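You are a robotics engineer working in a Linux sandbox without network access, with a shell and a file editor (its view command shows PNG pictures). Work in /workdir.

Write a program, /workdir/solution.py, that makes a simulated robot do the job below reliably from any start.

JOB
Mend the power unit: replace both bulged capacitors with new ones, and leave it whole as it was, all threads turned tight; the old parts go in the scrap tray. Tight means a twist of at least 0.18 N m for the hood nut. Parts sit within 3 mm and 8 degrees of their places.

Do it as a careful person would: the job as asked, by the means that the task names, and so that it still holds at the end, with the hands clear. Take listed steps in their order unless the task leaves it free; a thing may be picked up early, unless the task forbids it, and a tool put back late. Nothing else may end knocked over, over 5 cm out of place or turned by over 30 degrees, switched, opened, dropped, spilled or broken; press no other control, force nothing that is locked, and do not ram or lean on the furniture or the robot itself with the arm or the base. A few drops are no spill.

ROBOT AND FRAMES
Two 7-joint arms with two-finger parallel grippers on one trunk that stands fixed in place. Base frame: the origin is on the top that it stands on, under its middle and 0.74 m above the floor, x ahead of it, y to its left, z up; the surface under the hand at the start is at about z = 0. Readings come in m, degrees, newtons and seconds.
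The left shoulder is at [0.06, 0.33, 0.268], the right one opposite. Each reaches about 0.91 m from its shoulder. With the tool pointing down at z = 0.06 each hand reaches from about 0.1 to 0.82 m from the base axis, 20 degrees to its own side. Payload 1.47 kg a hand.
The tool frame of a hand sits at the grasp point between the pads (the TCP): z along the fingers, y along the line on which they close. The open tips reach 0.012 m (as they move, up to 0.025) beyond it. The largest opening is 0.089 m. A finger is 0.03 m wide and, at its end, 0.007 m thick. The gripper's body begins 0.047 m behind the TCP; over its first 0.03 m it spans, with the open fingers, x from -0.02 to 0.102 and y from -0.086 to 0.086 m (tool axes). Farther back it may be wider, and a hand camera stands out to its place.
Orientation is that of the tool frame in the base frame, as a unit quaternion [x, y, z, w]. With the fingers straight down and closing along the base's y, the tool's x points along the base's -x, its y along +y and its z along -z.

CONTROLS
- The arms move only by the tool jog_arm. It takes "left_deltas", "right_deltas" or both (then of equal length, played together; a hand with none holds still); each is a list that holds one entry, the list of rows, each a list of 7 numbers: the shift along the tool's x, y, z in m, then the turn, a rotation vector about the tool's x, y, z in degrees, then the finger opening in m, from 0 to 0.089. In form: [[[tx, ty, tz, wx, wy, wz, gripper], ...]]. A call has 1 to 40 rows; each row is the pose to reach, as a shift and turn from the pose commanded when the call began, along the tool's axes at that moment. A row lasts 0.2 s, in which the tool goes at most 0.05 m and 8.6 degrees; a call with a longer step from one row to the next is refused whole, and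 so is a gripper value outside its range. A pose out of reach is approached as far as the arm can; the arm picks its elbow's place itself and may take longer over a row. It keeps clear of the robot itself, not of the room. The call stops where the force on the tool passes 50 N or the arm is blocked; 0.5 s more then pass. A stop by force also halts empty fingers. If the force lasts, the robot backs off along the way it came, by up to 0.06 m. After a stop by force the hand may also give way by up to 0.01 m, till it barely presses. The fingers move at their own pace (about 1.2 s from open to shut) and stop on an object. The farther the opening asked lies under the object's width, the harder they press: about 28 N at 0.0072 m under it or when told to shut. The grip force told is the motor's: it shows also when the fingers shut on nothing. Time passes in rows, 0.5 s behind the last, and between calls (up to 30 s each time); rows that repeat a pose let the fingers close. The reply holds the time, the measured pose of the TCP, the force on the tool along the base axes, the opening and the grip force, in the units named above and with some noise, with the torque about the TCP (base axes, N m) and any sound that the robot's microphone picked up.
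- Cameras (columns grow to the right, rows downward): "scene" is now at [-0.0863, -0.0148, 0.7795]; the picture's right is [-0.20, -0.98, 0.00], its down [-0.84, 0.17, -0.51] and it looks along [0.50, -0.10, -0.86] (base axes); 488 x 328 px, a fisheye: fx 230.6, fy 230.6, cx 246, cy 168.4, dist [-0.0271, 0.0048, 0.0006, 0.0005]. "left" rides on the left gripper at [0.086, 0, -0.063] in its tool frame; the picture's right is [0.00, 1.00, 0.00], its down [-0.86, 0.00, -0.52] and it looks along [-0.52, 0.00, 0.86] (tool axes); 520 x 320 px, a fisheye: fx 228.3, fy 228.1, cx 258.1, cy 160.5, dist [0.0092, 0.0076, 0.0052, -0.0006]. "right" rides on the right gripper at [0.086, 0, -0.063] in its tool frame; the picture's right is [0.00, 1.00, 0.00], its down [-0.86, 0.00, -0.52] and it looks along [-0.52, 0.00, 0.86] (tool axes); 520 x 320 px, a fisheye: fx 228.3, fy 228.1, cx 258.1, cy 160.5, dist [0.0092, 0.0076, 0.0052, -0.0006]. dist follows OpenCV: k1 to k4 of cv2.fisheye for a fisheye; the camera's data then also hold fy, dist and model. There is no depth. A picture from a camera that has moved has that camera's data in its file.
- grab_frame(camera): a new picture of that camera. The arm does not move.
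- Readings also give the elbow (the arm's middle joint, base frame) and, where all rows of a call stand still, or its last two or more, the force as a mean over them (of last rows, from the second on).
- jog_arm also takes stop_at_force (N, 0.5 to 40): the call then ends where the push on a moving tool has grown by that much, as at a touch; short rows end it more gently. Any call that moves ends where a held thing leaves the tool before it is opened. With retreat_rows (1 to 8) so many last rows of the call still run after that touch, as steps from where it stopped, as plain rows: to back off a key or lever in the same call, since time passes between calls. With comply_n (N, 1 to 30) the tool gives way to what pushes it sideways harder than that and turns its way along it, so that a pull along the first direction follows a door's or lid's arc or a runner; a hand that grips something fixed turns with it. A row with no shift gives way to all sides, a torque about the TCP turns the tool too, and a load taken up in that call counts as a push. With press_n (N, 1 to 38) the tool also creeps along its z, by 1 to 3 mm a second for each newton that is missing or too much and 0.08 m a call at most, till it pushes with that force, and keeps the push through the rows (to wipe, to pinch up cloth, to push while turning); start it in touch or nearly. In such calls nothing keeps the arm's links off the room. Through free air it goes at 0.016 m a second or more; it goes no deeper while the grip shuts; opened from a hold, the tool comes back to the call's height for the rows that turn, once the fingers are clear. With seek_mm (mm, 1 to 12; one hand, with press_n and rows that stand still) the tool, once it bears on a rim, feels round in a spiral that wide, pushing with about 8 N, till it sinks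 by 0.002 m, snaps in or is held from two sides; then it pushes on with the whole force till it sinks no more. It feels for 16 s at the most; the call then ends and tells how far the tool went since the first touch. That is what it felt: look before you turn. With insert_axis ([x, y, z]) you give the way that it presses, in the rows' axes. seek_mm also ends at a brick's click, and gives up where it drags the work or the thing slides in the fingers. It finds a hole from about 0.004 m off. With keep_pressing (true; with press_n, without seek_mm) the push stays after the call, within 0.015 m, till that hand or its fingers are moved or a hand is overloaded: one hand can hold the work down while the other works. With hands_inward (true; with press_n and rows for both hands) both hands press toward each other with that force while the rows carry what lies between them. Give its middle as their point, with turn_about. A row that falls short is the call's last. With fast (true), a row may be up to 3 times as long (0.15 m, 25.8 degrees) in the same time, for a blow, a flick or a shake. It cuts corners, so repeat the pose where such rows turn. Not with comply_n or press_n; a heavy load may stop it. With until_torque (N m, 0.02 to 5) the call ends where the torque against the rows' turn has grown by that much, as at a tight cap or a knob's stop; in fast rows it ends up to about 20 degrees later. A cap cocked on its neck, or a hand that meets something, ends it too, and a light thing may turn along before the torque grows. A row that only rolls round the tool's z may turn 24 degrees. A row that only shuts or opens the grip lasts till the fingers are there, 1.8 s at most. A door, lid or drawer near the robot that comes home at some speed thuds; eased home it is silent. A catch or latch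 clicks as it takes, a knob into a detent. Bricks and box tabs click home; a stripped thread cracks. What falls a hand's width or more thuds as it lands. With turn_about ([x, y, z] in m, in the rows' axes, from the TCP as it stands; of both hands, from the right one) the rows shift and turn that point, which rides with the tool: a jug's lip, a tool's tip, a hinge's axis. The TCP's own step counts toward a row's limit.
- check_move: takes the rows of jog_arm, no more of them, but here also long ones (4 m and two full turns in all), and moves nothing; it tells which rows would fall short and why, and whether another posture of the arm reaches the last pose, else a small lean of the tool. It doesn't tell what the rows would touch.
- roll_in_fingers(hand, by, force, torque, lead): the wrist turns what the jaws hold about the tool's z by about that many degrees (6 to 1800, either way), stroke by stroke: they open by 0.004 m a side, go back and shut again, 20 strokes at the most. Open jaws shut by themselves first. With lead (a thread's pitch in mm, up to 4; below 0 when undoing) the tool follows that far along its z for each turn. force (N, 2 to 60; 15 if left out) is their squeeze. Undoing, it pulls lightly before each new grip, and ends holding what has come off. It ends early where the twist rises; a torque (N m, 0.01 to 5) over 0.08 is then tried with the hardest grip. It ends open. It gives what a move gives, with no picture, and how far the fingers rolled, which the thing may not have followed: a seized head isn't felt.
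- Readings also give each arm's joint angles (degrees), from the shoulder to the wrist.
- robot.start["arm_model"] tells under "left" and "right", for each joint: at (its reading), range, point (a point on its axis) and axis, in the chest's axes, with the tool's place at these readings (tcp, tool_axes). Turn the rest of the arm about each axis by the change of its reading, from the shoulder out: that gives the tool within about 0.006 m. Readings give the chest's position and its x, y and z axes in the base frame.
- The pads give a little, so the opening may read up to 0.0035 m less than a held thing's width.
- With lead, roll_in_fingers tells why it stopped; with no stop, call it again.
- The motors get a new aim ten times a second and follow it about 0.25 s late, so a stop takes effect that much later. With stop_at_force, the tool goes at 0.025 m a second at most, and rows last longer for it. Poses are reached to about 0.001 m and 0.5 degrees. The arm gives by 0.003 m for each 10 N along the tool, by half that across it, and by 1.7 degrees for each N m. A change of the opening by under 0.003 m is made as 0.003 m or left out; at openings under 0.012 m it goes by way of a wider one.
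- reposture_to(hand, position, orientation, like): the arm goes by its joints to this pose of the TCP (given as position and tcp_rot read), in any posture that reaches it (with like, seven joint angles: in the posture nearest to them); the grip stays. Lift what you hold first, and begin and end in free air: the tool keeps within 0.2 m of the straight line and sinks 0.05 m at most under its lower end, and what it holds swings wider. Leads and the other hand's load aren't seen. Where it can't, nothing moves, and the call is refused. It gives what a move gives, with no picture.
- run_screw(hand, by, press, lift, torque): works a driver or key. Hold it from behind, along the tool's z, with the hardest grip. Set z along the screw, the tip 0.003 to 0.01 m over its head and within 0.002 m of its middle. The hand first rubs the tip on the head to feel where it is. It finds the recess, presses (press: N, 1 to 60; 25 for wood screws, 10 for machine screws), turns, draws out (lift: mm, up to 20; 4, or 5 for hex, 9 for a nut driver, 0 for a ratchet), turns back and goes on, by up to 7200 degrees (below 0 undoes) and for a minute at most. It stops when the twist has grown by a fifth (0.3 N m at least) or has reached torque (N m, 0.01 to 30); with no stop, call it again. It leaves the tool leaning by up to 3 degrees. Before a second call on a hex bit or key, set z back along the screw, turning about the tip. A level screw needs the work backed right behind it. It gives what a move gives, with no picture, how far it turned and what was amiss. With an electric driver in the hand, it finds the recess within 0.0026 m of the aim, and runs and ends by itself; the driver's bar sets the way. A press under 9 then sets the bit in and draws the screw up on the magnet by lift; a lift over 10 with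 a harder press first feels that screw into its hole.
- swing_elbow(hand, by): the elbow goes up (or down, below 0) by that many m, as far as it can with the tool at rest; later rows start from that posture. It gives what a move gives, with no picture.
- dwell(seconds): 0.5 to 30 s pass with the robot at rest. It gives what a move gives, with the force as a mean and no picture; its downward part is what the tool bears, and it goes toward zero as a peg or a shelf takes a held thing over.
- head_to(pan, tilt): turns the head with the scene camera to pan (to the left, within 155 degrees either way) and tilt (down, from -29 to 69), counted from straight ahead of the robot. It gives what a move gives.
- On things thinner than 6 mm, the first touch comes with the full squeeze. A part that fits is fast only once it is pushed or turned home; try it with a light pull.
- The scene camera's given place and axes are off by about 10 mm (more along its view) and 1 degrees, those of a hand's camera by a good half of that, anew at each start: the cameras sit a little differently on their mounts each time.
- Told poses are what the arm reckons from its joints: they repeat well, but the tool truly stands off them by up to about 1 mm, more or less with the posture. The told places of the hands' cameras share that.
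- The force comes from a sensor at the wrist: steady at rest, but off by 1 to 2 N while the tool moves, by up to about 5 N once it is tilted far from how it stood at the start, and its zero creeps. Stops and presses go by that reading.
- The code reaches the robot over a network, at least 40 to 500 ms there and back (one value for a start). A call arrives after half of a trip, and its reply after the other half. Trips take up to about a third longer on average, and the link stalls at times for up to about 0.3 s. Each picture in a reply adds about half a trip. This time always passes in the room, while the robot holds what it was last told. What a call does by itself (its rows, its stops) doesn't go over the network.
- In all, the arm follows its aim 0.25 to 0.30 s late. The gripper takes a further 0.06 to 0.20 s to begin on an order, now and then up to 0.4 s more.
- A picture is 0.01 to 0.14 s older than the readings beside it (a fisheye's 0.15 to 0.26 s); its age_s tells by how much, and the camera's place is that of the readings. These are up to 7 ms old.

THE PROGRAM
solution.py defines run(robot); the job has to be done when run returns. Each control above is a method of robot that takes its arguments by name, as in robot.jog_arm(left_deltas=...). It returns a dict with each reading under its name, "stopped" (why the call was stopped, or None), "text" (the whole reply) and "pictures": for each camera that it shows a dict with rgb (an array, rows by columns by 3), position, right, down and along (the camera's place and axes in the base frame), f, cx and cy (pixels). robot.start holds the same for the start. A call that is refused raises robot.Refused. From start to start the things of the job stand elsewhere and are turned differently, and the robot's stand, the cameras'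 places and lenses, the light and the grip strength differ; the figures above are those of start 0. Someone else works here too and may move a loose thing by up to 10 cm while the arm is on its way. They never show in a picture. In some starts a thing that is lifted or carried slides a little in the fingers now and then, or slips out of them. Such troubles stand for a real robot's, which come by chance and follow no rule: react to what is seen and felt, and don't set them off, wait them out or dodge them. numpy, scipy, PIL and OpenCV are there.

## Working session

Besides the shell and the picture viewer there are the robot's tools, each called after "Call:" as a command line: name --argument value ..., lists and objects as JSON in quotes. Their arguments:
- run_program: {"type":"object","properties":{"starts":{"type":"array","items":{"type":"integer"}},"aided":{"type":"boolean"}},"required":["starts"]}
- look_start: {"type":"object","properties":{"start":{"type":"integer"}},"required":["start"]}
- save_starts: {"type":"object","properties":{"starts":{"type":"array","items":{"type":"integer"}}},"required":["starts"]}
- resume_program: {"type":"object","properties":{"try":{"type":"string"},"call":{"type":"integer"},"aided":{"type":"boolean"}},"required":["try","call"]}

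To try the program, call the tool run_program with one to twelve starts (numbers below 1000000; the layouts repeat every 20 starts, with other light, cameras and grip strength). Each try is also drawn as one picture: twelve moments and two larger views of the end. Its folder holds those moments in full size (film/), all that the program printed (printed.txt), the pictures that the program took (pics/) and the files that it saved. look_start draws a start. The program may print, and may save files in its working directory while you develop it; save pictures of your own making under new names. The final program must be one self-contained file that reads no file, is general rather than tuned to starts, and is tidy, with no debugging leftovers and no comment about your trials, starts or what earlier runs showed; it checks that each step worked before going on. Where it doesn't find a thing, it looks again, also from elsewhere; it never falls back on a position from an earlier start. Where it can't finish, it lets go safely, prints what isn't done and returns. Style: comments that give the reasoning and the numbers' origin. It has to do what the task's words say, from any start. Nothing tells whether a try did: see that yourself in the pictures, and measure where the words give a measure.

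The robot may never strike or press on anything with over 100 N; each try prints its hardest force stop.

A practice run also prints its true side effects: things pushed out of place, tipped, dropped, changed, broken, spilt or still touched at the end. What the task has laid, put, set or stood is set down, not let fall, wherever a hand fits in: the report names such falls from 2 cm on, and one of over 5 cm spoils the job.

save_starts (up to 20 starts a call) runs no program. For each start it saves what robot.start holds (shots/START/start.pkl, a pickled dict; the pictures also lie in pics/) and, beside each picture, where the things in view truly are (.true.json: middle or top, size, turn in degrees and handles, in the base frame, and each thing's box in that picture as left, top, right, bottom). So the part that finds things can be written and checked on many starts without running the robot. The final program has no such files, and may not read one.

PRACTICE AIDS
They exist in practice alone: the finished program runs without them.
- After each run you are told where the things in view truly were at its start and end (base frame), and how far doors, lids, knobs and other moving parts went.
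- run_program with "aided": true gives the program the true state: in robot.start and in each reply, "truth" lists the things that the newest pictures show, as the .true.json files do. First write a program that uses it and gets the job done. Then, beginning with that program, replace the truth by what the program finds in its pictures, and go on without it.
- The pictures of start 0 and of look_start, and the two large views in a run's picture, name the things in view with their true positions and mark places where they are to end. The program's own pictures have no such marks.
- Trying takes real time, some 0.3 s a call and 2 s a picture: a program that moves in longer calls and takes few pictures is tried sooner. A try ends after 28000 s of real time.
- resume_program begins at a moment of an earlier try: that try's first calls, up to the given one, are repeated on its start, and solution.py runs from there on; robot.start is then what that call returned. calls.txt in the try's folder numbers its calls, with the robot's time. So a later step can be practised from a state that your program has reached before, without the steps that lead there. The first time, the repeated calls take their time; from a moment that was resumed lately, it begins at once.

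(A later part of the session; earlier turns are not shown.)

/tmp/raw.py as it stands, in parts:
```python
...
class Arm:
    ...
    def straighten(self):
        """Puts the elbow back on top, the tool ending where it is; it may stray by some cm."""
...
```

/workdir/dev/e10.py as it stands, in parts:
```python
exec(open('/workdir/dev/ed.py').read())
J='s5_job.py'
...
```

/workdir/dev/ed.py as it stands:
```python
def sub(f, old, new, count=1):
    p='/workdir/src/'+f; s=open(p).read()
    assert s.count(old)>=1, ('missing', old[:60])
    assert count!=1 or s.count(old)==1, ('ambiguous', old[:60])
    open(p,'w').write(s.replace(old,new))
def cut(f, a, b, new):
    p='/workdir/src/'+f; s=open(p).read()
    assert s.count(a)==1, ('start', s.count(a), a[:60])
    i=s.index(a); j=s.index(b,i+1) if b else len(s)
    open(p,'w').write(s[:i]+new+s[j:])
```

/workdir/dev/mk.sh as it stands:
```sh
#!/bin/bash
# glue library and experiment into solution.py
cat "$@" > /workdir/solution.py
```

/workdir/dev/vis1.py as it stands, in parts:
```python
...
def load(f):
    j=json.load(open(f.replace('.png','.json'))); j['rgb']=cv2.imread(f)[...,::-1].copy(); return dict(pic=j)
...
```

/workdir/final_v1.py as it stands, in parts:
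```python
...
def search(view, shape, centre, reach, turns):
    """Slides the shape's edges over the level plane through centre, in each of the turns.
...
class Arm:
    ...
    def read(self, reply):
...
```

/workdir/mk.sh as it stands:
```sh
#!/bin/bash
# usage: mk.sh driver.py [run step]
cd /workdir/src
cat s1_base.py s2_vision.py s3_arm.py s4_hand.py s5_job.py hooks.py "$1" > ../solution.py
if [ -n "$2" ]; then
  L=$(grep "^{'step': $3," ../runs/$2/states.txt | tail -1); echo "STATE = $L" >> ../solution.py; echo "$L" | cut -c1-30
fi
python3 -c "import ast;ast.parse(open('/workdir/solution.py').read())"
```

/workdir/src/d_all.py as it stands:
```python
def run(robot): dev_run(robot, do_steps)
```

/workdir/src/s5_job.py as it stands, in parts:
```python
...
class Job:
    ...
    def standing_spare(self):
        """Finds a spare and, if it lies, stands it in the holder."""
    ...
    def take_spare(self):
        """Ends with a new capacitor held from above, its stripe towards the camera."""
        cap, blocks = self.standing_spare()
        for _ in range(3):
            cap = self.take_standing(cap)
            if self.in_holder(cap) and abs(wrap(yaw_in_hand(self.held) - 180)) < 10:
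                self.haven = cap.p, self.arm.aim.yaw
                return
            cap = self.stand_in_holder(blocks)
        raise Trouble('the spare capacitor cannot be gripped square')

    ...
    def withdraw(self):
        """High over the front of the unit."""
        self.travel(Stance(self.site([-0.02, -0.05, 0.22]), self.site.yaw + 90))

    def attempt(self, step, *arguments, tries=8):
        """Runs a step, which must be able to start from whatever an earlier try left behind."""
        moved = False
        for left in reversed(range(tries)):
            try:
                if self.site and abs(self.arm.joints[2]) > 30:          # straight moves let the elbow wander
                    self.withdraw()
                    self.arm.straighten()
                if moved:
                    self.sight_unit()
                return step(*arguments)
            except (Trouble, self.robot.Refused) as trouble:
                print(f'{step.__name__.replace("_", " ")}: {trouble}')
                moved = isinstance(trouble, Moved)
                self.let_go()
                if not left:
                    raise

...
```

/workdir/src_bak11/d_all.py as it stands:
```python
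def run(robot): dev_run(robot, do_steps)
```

View /workdir/view/a.png

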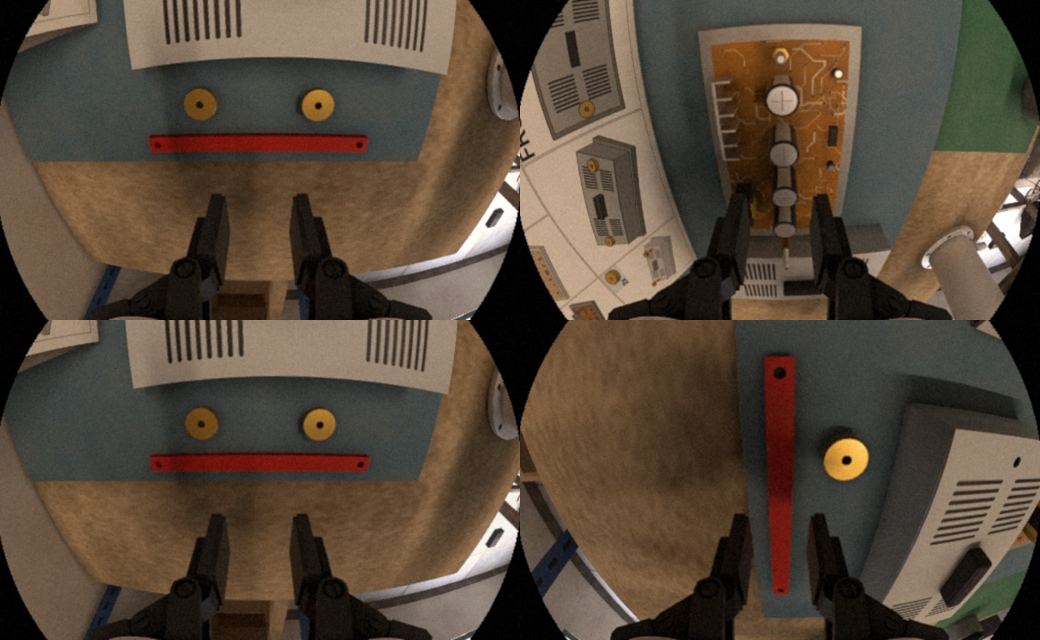

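```bash
cd /workdir; awk '/^== 10/{f=1} /^== 11/{f=0} f' runs/033_start111/log.txt | tail -22 | cut -c1-170
```

```text
  [347] t=765.4 l1  p=[ 318.8 -159.4   65.8] yaw=-41.6 lean=-0.1 F=[0.2, -0.1, -0.1] Tz=0.0 w=0.0247 q=[  18   41   52  106  -40   53 -134]  left joints allow a turn abou
  [348] t=765.4 pic
* held 0.98 [ 0.31  0.3  21.8 ] 179.58 was [ 0.37  0.   21.8 ] 179.92 free 0.98 [ 0.35  0.06 21.93] [-0.52  0.57] 
  [349] t=770.1 l20  p=[398.1 167.6 155.1] yaw=-269.5 lean=-0.1 F=[0.1, -0.5, -0.4] Tz=-0.01 w=0.0247 q=[-23 -18  47 142  17  52 -77]  left joints allow a turn about the 
  [350] t=771.9 l6 {'stop_at_force': 8} p=[398.3 167.4 127.7] yaw=-269.7 lean=-0.1 F=[0.0, -0.4, -0.4] Tz=0.0 w=0.0247 q=[-24 -14  49 144  15  46 -75]  left joints allow 
  [351] t=774.5 l10 {'stop_at_force': 8} p=[397.7 166.9  80.6] yaw=-269.7 lean=-0.1 F=[0.0, -0.5, -0.6] Tz=0.0 w=0.0247 q=[-26  -4  53 147   6  36 -68]  left joints allow
  [352] t=775.5 l2  p=[397.8 166.9  80.8] yaw=-269.7 lean=-0.1 F=[0.1, -0.5, -0.5] Tz=-0.01 w=0.0247 q=[-26  -4  53 147   6  36 -68]  left joints allow a turn about the t
  [353] t=775.5 pic
* held 0.97 [ 0.41  0.29 21.8 ] 179.61 was [ 0.31  0.3  21.8 ] 179.58 free 0.97 [ 0.3   0.29 22.01] [-0.4   0.09] 
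* unit 0.51 [-0.25  0.09  0.  ] -0.01589
  [354] t=776.7 l2  p=[398.3 167.4  77.6] yaw=-269.7 lean=-0.1 F=[0.2, -0.5, -0.5] Tz=0.0 w=0.0247 q=[-27  -3  53 147   5  35 -67]  left joints allow a turn about the too
  [355] t=777.8 l7 {'stop_at_force': 3.5} p=[398.3 166.6  76. ] yaw=-269.7 lean=-0.1 F=[-0.3, -0.9, 0.7] Tz=0.02 w=0.0247 q=[-27  -3  53 147   4  35 -67] STOP stopped in 
* touch [ 0.22 -1.07  8.2 ] [-0.3 -0.9  0.7]
  [356] t=780.4 l10 {'press_n': 18, 'comply_n': 1} p=[397.9 166.7  67.7] yaw=-269.0 lean=0.0 F=[-2.4, 0.8, 18.8] Tz=0.05 w=0.0247 q=[-27  -1  53 148   1  32 -64]  left jo
* pushed [-0.18 -0.97 -0.1 ] [-2.4  0.8 18.8]
  [357] t=782.6 l8 {'press_n': 2, 'comply_n': 1} p=[397.3 167.   68.1] yaw=-269.0 lean=0.6 F=[2.5, 0.5, 2.2] Tz=0.08 w=0.0247 q=[-26  -2  53 149   3  31 -66]  left joints
* eased [-0.78 -0.67  0.3 ] [2.5 0.5 2.2]
  [358] t=783.8 l1  p=[396.  166.9  66.7] yaw=-269.0 lean=0.6 F=[0.2, -0.5, 0.0] Tz=0.01 w=0.0343 q=[-26  -2  53 149   3  31 -66]  left joints allow a turn about the tool
  [359] t=784.8 l2  p=[396.4 167.7 106.6] yaw=-269.0 lean=0.7 F=[0.0, -0.5, -0.4] Tz=0.0 w=0.0343 q=[-24 -11  50 147  14  40 -74]  left joints allow a turn about the tool
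  [360] t=785.8 l2  p=[396.9 167.6 108.6] yaw=-269.0 lean=0.2 F=[0.2, -0.2, -0.4] Tz=0.0 w=0.0343 q=[-24 -11  50 146  13  42 -73]  left joints allow a turn about the tool
  [361] t=785.8 pic
* new 0.70 [-0.21 -0.03 -0.34] -90.62 [-1.   0.4]
```

```bash
cd /workdir; cat > solution.py <<'EOF'
import numpy as np
from scipy.spatial.transform import Rotation
def show(tag,r,robot):
    R=Rotation.from_quat(r['left_tcp_rot']).as_matrix()
    print(tag,np.round(np.array(r['left_position'])*1000,1),np.round(R[:2,2]*57.3,1),round(np.degrees(np.arctan2(R[1,1],R[0,1])),1),r['left_contact_force'],r['left_wrist_torque'],np.round(r['left_joint angles']).astype(int),[l for l in r['text'].split('\n') if l.startswith('heard')],r.get('stopped'))
    t=robot.grab_frame(camera='left').get('truth')
    print('   ',[x for x in (t if isinstance(t,list) else t.get('things',t)) if 'unit' in str(x)[:40] and 'leaflet' not in str(x)][:1])
def run(robot):
    show('start',robot.start,robot)
    row=[0,0,0,0,0,0,0]
    show('press',robot.jog_arm(left_deltas=[[row]*10],press_n=18,comply_n=1),robot)
    show('ease',robot.jog_arm(left_deltas=[[row]*8],press_n=2,comply_n=1),robot)
    show('open',robot.jog_arm(left_deltas=[[[0,0,0,0,0,0,0.035]]]),robot)
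    show('up',robot.jog_arm(left_deltas=[[[0,0,-0.04,0,0,0,0.035]]*2]),robot)
EOF
```

```text
(no output)
```

Call:
resume_program --try "034_start211" --call 400 --aided true

```text
start 211: the program ran to its end; ended at 978 s after 9 calls; force stops 0; side effects: none; picture: runs/035_start211/film.png
truly, at the start (base frame, m): vented hood middle [0.399, 0.1, 0.062], turned -90.0 degrees; capacitor middle [0.267, 0.104, 0.02], turned 158.0 degrees; capacitor middle [0.363, -0.245, 0.02], turned 63.0 degrees; hood nut middle [0.399, 0.198, 0.083], turned -90.0 degrees; hood nut middle [0.399, 0.002, 0.083], turned -90.0 degrees; scrap top [0.434, -0.135, 0.012], turned -90.0 degrees; scrap tray middle [0.434, -0.135, 0.02], turned -90.0 degrees; power unit middle [0.399, 0.1, 0.05], turned -90.0 degrees; power unit leaflet middle [0.635, 0.1, 0.141], turned -90.0 degrees; power job board middle [0.474, 0.1, 0.012], turned -90.0 degrees
truly, at the end (base frame, m): clamp bar middle [0.395, 0.436, 0.012], turned 0.0 degrees; vented hood middle [0.367, 0.291, 0.043], turned 1.0 degrees; capacitor middle [0.395, 0.167, 0.043], turned -89.0 degrees; capacitor middle [0.396, 0.123, 0.043], turned -89.0 degrees; capacitor middle [0.397, 0.079, 0.043], turned -89.0 degrees; capacitor middle [0.398, 0.035, 0.043], turned -89.0 degrees; hood nut middle [0.345, 0.397, 0.015], turned 45.0 degrees; hood nut middle [0.444, 0.396, 0.015], turned 90.0 degrees; bulged capacitor middle [0.42, -0.161, 0.024], turned 87.0 degrees; bulged capacitor middle [0.427, -0.108, 0.024], turned -90.0 degrees; scrap top [0.434, -0.135, 0.012], turned -90.0 degrees; power unit middle [0.397, 0.101, 0.05], turned -89.0 degrees; power job board middle [0.474, 0.1, 0.012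], turned -90.0 degrees; power unit leaflet middle [0.635, 0.1, 0.141], turned -90.0 degrees; scrap tray middle [0.434, -0.135, 0.02], turned -90.0 degrees; pocket torch middle [0.085, -0.585, 0.048], turned -86.0 degrees
start [398.8 166.5  75.8] [-0.1  0.2] 179.4 [0.4, -0.5, -0.3] [0.06, 0.03, 0.0] [-74   9  99 147 -16  36 -53] [] stopped in row 3 (left hand): the force on the tool changed by as much as was asked; the commanded pose now lies on the row's line, as far along as the tool got
    [{'name': 'power unit', 'centre': [0.399, 0.1, 0.05], 'size': [0.244, 0.138, 0.084], 'yaw': -90.0, 'tilt': 0, 'foot_top_z': [0.008, 0.092]}]
press [399.  166.2  65.6] [-0.5  0.2] 179.0 [-0.5, 0.0, 17.6] [0.09, 0.12, -0.01] [-60   3  85 147  -6  33 -61] ['heard: snap'] None
    [{'name': 'power unit', 'centre': [0.399, 0.1, 0.05], 'size': [0.244, 0.138, 0.084], 'yaw': -90.0, 'tilt': 0, 'foot_top_z': [0.008, 0.092]}]
ease [395.4 167.2  65.6] [-0.2 -0.1] 179.6 [-5.7, 2.6, 10.5] [0.15, 0.36, 0.07] [-71   4  96 148  -7  32 -59] [] None
    [{'name': 'power unit', 'centre': [0.397, 0.101, 0.05], 'size': [0.244, 0.138, 0.084], 'yaw': -89.0, 'tilt': 0, 'foot_top_z': [0.008, 0.092]}]
open [395.4 167.4  65.6] [-0.3 -0.2] 179.6 [0.5, -0.3, -0.1] [0.05, 0.07, -0.01] [-71   4  96 148  -7  32 -60] [] None
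    [{'name': 'power unit', 'centre': [0.397, 0.101, 0.05], 'size': [0.244, 0.138, 0.084], 'yaw': -89.0, 'tilt': 0, 'foot_top_z': [0.008, 0.092]}]
up [396.1 167.3 103.2] [-0.2 -0.3] 179.5 [0.6, -0.3, -0.2] [0.06, 0.08, -0.01] [-87  16 112 146 -23  42 -48] [] None
    [{'name': 'power unit', 'centre': [0.397, 0.101, 0.05], 'size': [0.244, 0.138, 0.084], 'yaw': -89.0, 'tilt': 0, 'foot_top_z': [0.008, 0.092]}]
```

```bash
cd /workdir; cp final_v1.py solution.py; cat > dev/plugq.py <<'EOF'
import glob,re,sys,numpy as np
rows=[]
for f in sorted(glob.glob('/workdir/runs/0*/log.txt')):
    if f.split('/')[-2][:3]<sys.argv[1]: continue
    L=open(f).read().split('\n'); step=None; cur=None
    for i,l in enumerate(L):
        m=re.match(r'== (\d+) ',l)
        if m:
            if cur: rows.append(cur)
            cur=None; step=int(m[1])
        if step in (9,10) and "'press_n'" in l and 'comply' in l:
            q=[int(x) for x in re.search(r'q=\[(.*?)\]',l)[1].split()]; p=np.array([float(x) for x in re.search(r'p=\[(.*?)\]',l)[1].split()])
            F=eval(re.search(r'F=(\[.*?\])',l)[1])
            if not cur: cur=dict(run=f.split('/')[-2],q=q,n=0,ps=[],F=0)
            cur['n']+=("'press_n': 2," not in l); cur['ps'].append(p); cur['F']=max(cur['F'],np.hypot(*F[:2]))
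for lo,hi in ((0,15),(15,30),(30,45),(45,60),(60,200)):
    r=[c for c in rows if lo<=abs(c['q'][2])<hi]
    if r: print(lo,hi,len(r),'pushes',np.mean([c['n'] for c in r]).round(2),'side force',np.mean([c['F'] for c in r]).round(1),np.max([c['F'] for c in r]).round(1),'wander',np.mean([np.ptp(np.array(c['ps'])[:,:2],axis=0).max() for c in r]).round(2), 'q2',np.percentile([c['q'][1] for c in r],[10,50,90]))
EOF
python3 dev/plugq.py 028; python3 dev/plugq.py 033
```

```text
0 15 21 pushes 1.14 side force 2.0 3.3 wander 0.2 q2 [-9. -1.  7.]
15 30 22 pushes 1.14 side force 1.6 3.0 wander 0.11 q2 [-0.9  7.   8. ]
30 45 16 pushes 1.0 side force 2.2 4.1 wander 0.13 q2 [-11.5   7.5   8.5]
45 60 3 pushes 1.0 side force 2.1 2.5 wander 0.2 q2 [-0.8  0.   0. ]
60 200 8 pushes 1.12 side force 2.4 7.3 wander 0.24 q2 [ 0.9 22.  81.2]
0 15 8 pushes 1.25 side force 2.6 3.3 wander 0.43 q2 [-6.9 -0.5  2.1]
15 30 3 pushes 1.33 side force 2.0 2.2 wander 0.33 q2 [-3.4  3.   7. ]
30 45 9 pushes 1.0 side force 2.7 4.1 wander 0.22 q2 [-12.4   8.   10. ]
45 60 1 pushes 1.0 side force 2.5 2.5 wander 0.6 q2 [-1. -1. -1.]
60 200 3 pushes 1.33 side force 2.4 3.1 wander 0.63 q2 [-4.8 20.  35.2]
```

```bash
cd /workdir; grep -n "" runs/034_start204/calls.txt | awk '{print $1,$2,$4}' | sed 's/^[0-9]*://' | sed -n 150,400p | awk '{printf "%s:%s:%s ", $1,$2,substr($3,1,4)}'; echo; python3 - <<'P'
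import glob,json
d='/workdir/runs/034_start204'
calls=[l.split() for l in open(d+'/calls.txt')]
grabs=[(int(c[0]),float(c[1])) for c in calls if c[3]=='grab_frame']
files=sorted(glob.glob(d+'/pics/*_left.json'),key=lambda f:int(f.split('/')[-1].split('_')[0]))[1:]
for j,(n,t) in zip(files,grabs):
    if 150<n<400: print(j.split('/')[-1][:3],n,[round(x*1000) for x in json.load(open(j))['position']],end='; ')
P
```

```text
150:385.1:grab 151:397.5:jog_ 152:401.1:jog_ 153:402.3:jog_ 154:403.6:jog_ 155:406.2:jog_ 156:410.0:jog_ 157:411.2:jog_ 158:412.4:jog_ 159:415.2:jog_ 160:415.4:grab 161:417.4:jog_ 162:417.7:grab 163:419.6:jog_ 164:419.9:grab 165:429.4:jog_ 166:429.6:grab 167:433.4:jog_ 168:433.6:grab 169:443.6:chec 170:446.2:jog_ 171:447.6:jog_ 172:448.0:grab 173:449.4:jog_ 174:450.6:jog_ 175:452.3:jog_ 176:453.8:jog_ 177:456.2:jog_ 178:457.7:repo 179:459.3:jog_ 180:459.6:grab 181:462.0:jog_ 182:462.2:grab 183:464.2:jog_ 184:464.4:grab 185:466.2:jog_ 186:466.4:grab 187:476.2:jog_ 188:476.4:grab 189:480.1:jog_ 190:480.4:grab 191:489.8:chec 192:493.4:jog_ 193:497.0:jog_ 194:498.2:jog_ 195:499.4:jog_ 196:501.7:jog_ 197:503.5:jog_ 198:504.7:jog_ 199:505.9:jog_ 200:508.7:jog_ 201:508.9:grab 202:510.9:jog_ 203:511.2:grab 204:513.0:jog_ 205:513.2:grab 206:523.0:jog_ 207:523.3:grab 208:527.0:jog_ 209:527.3:grab 210:537.2:chec 211:541.8:jog_ 212:543.4:jog_ 213:543.6:grab 214:545.1:jog_ 215:547.0:jog_ 216:548.4:jog_ 217:550.0:jog_ 218:554.4:jog_ 219:554.6:grab 220:557.1:jog_ 221:557.4:grab 222:559.4:jog_ 223:559.6:grab 224:561.4:jog_ 225:561.6:grab 226:571.1:jog_ 227:571.3:grab 228:575.0:jog_ 229:575.3:grab 230:585.2:chec 231:585.4:chec 232:589.0:jog_ 233:592.6:jog_ 234:593.8:jog_ 235:596.1:jog_ 236:597.9:jog_ 237:599.1:jog_ 238:600.3:jog_ 239:603.1:jog_ 240:603.3:grab 241:605.3:jog_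 242:605.5:grab 243:607.5:jog_ 244:607.8:grab 245:617.3:jog_ 246:617.5:grab 247:621.3:jog_ 248:621.5:grab 249:630.9:chec 250:631.2:chec 251:634.0:jog_ 252:635.4:jog_ 253:635.6:grab 254:636.9:jog_ 255:638.1:jog_ 256:640.1:jog_ 257:641.7:jog_ 258:643.5:jog_ 259:646.8:jog_ 260:647.0:grab 261:652.5:jog_ 262:657.0:jog_ 263:659.6:jog_ 264:661.0:jog_ 265:662.4:jog_ 266:668.4:jog_ 267:668.6:grab 268:670.6:jog_ 269:670.9:grab 270:673.1:jog_ 271:673.3:grab 272:682.8:jog_ 273:683.0:grab 274:686.7:jog_ 275:686.9:grab 276:696.0:chec 277:697.8:jog_ 278:699.4:jog_ 279:699.9:grab 280:701.3:jog_ 281:702.5:jog_ 282:704.5:jog_ 283:705.9:jog_ 284:707.9:jog_ 285:710.1:jog_ 286:710.3:grab 287:710.8:chec 288:713.6:jog_ 289:716.3:jog_ 290:719.5:jog_ 291:720.8:jog_ 292:723.2:jog_ 293:724.6:jog_ 294:725.8:jog_ 295:728.8:jog_ 296:733.6:jog_ 297:735.6:jog_ 298:735.8:grab 299:737.2:jog_ 300:739.2:jog_ 301:740.8:jog_ 302:741.1:grab 303:745.1:jog_ 304:747.1:jog_ 305:749.9:jog_ 306:751.0:jog_ 307:751.3:grab 308:752.7:jog_ 309:754.2:jog_ 310:757.0:jog_ 311:759.4:jog_ 312:760.6:jog_ 313:761.9:jog_ 314:763.0:jog_ 315:765.0:jog_ 316:767.5:repo 317:769.0:jog_ 318:769.3:grab 319:771.7:jog_ 320:771.9:grab 321:773.9:jog_ 322:774.1:grab 323:783.6:jog_ 324:783.9:grab 325:787.6:jog_ 326:787.8:grab 327:796.1:chec 328:800.9:jog_ 329:802.5:jog_ 330:802.7:grab 331:804.1:jog_ 332:806.1:jog_ 333:807.7:jog_ 334:809.7:jog_ 335:814.3:jog_ 336:814.5:grab 337:815.0:chec 338:817.7:jog_ 339:820.5:jog_ 340:823.8:jog_ 341:825.0:jog_ 342:827.4:jog_ 343:828.6:jog_ 344:829.8:jog_ 345:832.9:jog_ 346:838.3:jog_ 347:840.3:jog_ 348:840.5:grab 349:841.9:jog_ 350:843.9:jog_ 351:845.5:jog_ 352:845.8:grab 353:850.8:jog_ 354:852.8:jog_ 355:855.6:jog_ 356:856.8:jog_ 357:857.0:grab 358:858.5:jog_ 359:860.0:jog_ 360:862.9:jog_ 361:865.3:jog_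 362:868.0:jog_ 363:870.4:jog_ 364:871.8:jog_ 365:873.0:jog_ 366:874.8:jog_ 367:875.1:grab 368:878.2:jog_ 369:879.4:jog_ 370:879.6:grab 371:883.1:jog_ 372:886.5:jog_ 373:886.7:grab 374:888.6:jog_ 375:889.8:jog_ 376:891.6:jog_ 377:893.3:jog_ 378:897.7:jog_ 379:898.9:jog_ 380:900.1:jog_ 381:900.4:grab 382:901.8:jog_ 383:903.0:jog_ 384:904.7:jog_ 385:907.5:jog_ 386:908.9:jog_ 387:910.1:jog_ 388:911.5:jog_ 389:911.8:grab 390:913.4:jog_ 391:913.6:grab 392:916.0:jog_ 393:916.3:grab 394:919.9:jog_ 395:920.1:grab 396:922.0:jog_ 397:923.2:jog_ 398:924.4:jog_ 399:926.3:jog_ 400:927.9:jog_ 
196 160 [435, -202, 198]; 198 162 [320, -179, 198]; 200 164 [340, -264, 223]; 203 166 [393, -200, 189]; 205 168 [356, -237, 188]; 209 172 [294, -261, 148]; 218 180 [399, -6, 219]; 220 182 [434, -202, 199]; 222 184 [320, -178, 199]; 224 186 [359, -247, 223]; 227 188 [393, -201, 189]; 229 190 [356, -237, 189]; 241 201 [434, -202, 198]; 243 203 [319, -179, 198]; 245 205 [347, -257, 224]; 247 207 [391, -204, 188]; 249 209 [353, -241, 188]; 254 213 [442, -136, 118]; 260 219 [400, -7, 219]; 262 221 [434, -203, 198]; 264 223 [320, -179, 199]; 266 225 [355, -251, 223]; 269 227 [390, -204, 188]; 271 229 [352, -241, 188]; 283 240 [434, -202, 198]; 285 242 [319, -178, 198]; 287 244 [350, -265, 223]; 289 246 [390, -206, 188]; 291 248 [352, -242, 188]; 297 253 [294, -257, 148]; 304 260 [265, -41, 284]; 311 267 [434, -202, 198]; 314 269 [319, -179, 198]; 316 271 [265, -24, 224]; 318 273 [302, 21, 189]; 320 275 [265, -16, 188]; 324 279 [263, -95, 119]; 332 286 [320, -179, 198]; 344 298 [234, -156, 170]; 348 302 [235, -165, 130]; 354 307 [399, -7, 145]; 365 318 [400, -6, 218]; 367 320 [434, -202, 199]; 369 322 [320, -178, 199]; 371 324 [294, -113, 188]; 374 326 [257, -150, 189]; 378 330 [335, -28, 118]; 384 336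 [319, -178, 198]; 397 348 [247, -113, 170]; 401 352 [253, -105, 130]; 406 357 [401, 79, 145]; 417 367 [399, -5, 219]; 420 370 [395, 343, 198]; 423 373 [500, 435, 137]; 431 381 [400, -4, 188]; 439 389 [399, 2, 230]; 441 391 [399, -6, 218]; 443 393 [395, 200, 213]; 445 395 [482, 303, 192]; 
```

```bash
cd /workdir; python3 - <<'P'
import cv2,numpy as np
d='/workdir/runs/034_start204/pics/'
ims=[]
for n in ('205','209','229','249','254','271','291','297'):
    im=cv2.imread(d+n+'_left.png'); im=np.clip(255*(im/255.)**0.7,0,255).astype(np.uint8); cv2.putText(im,n,(4,18),0,0.6,(0,255,0),2); ims.append(im)
ims.append(ims[0]*0)
cv2.imwrite('/workdir/view/a.png',np.vstack([np.hstack(ims[i:i+3]) for i in (0,3,6)]))
P
```

```text
(no output)
```

View /workdir/view/a.png

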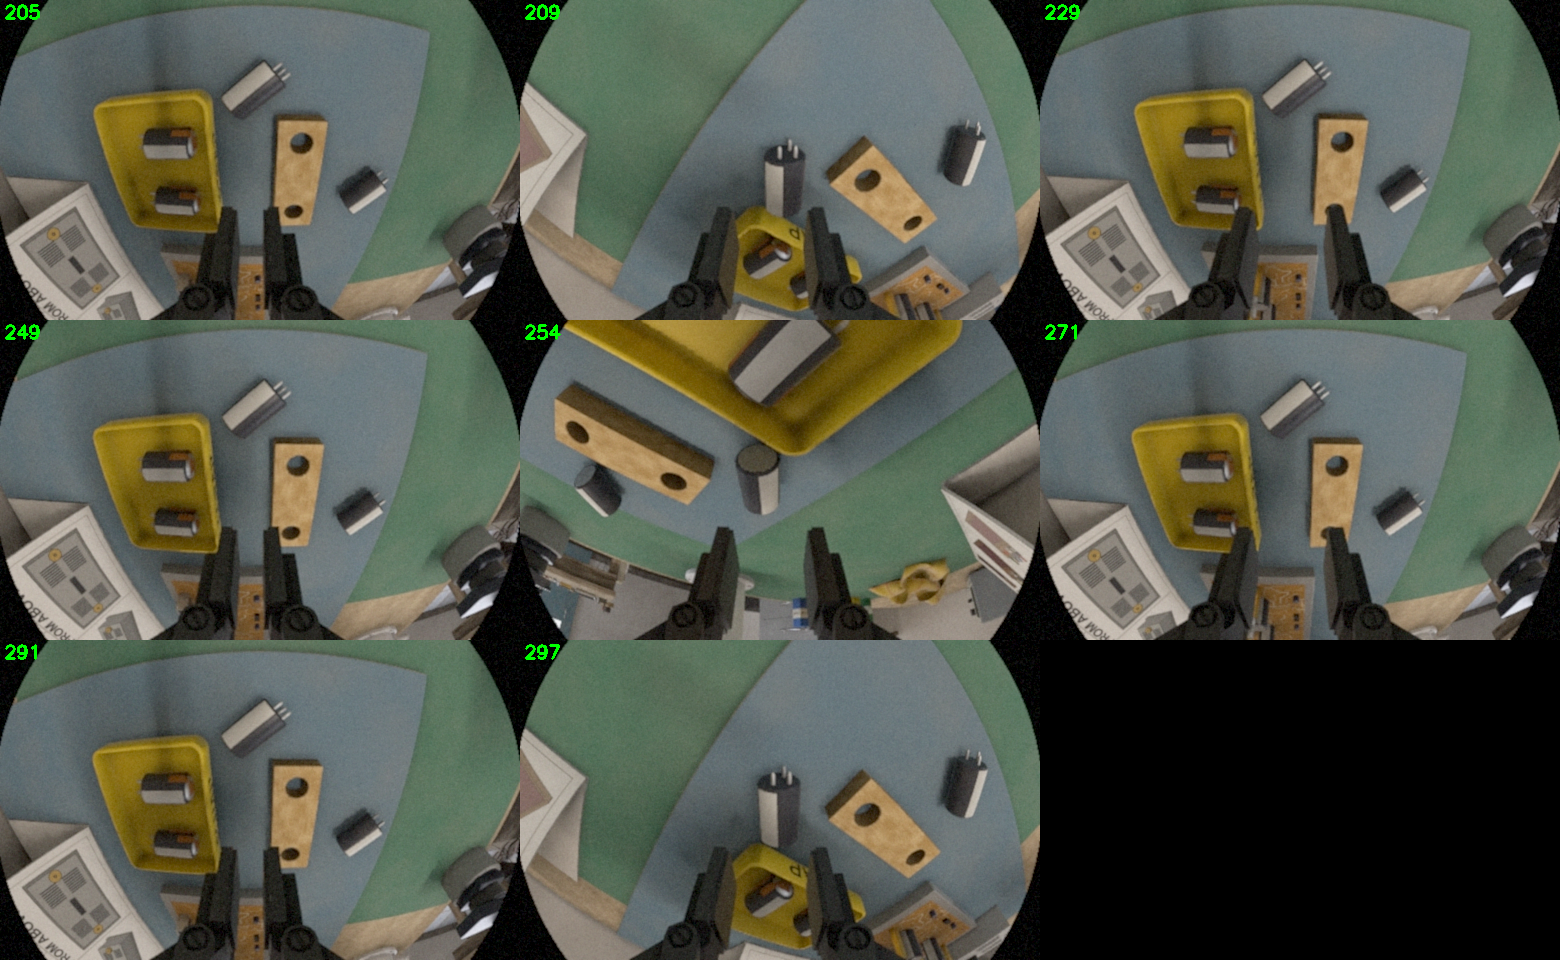

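```bash
cd /workdir; python3 - <<'P'
exec(open('/workdir/dev/ed.py').read())
J='s5_job.py'
sub(J,"""                if self.site and abs(self.arm.joints[2]) > 30:          # straight moves let the elbow wander
                    self.withdraw()
                    self.arm.straighten()
                if moved:""","""                self.tend_elbow()
                if moved:""")
sub(J,"""    def attempt(self, step""",'''    def tend_elbow(self):
        """Straight moves let the upper arm's roll wander, till the hand swerves under a push."""
        if self.site and abs(self.arm.joints[2]) > 30:
            self.withdraw()
            self.arm.straighten()

    def attempt(self, step''')
sub(J,"""        cap, blocks = self.standing_spare()
        for _ in range(3):
""","""        cap, blocks = self.standing_spare()
        self.tend_elbow()
        for _ in range(3):
""")
P
./mk.sh d_all.py
```

```text
(no output)
```

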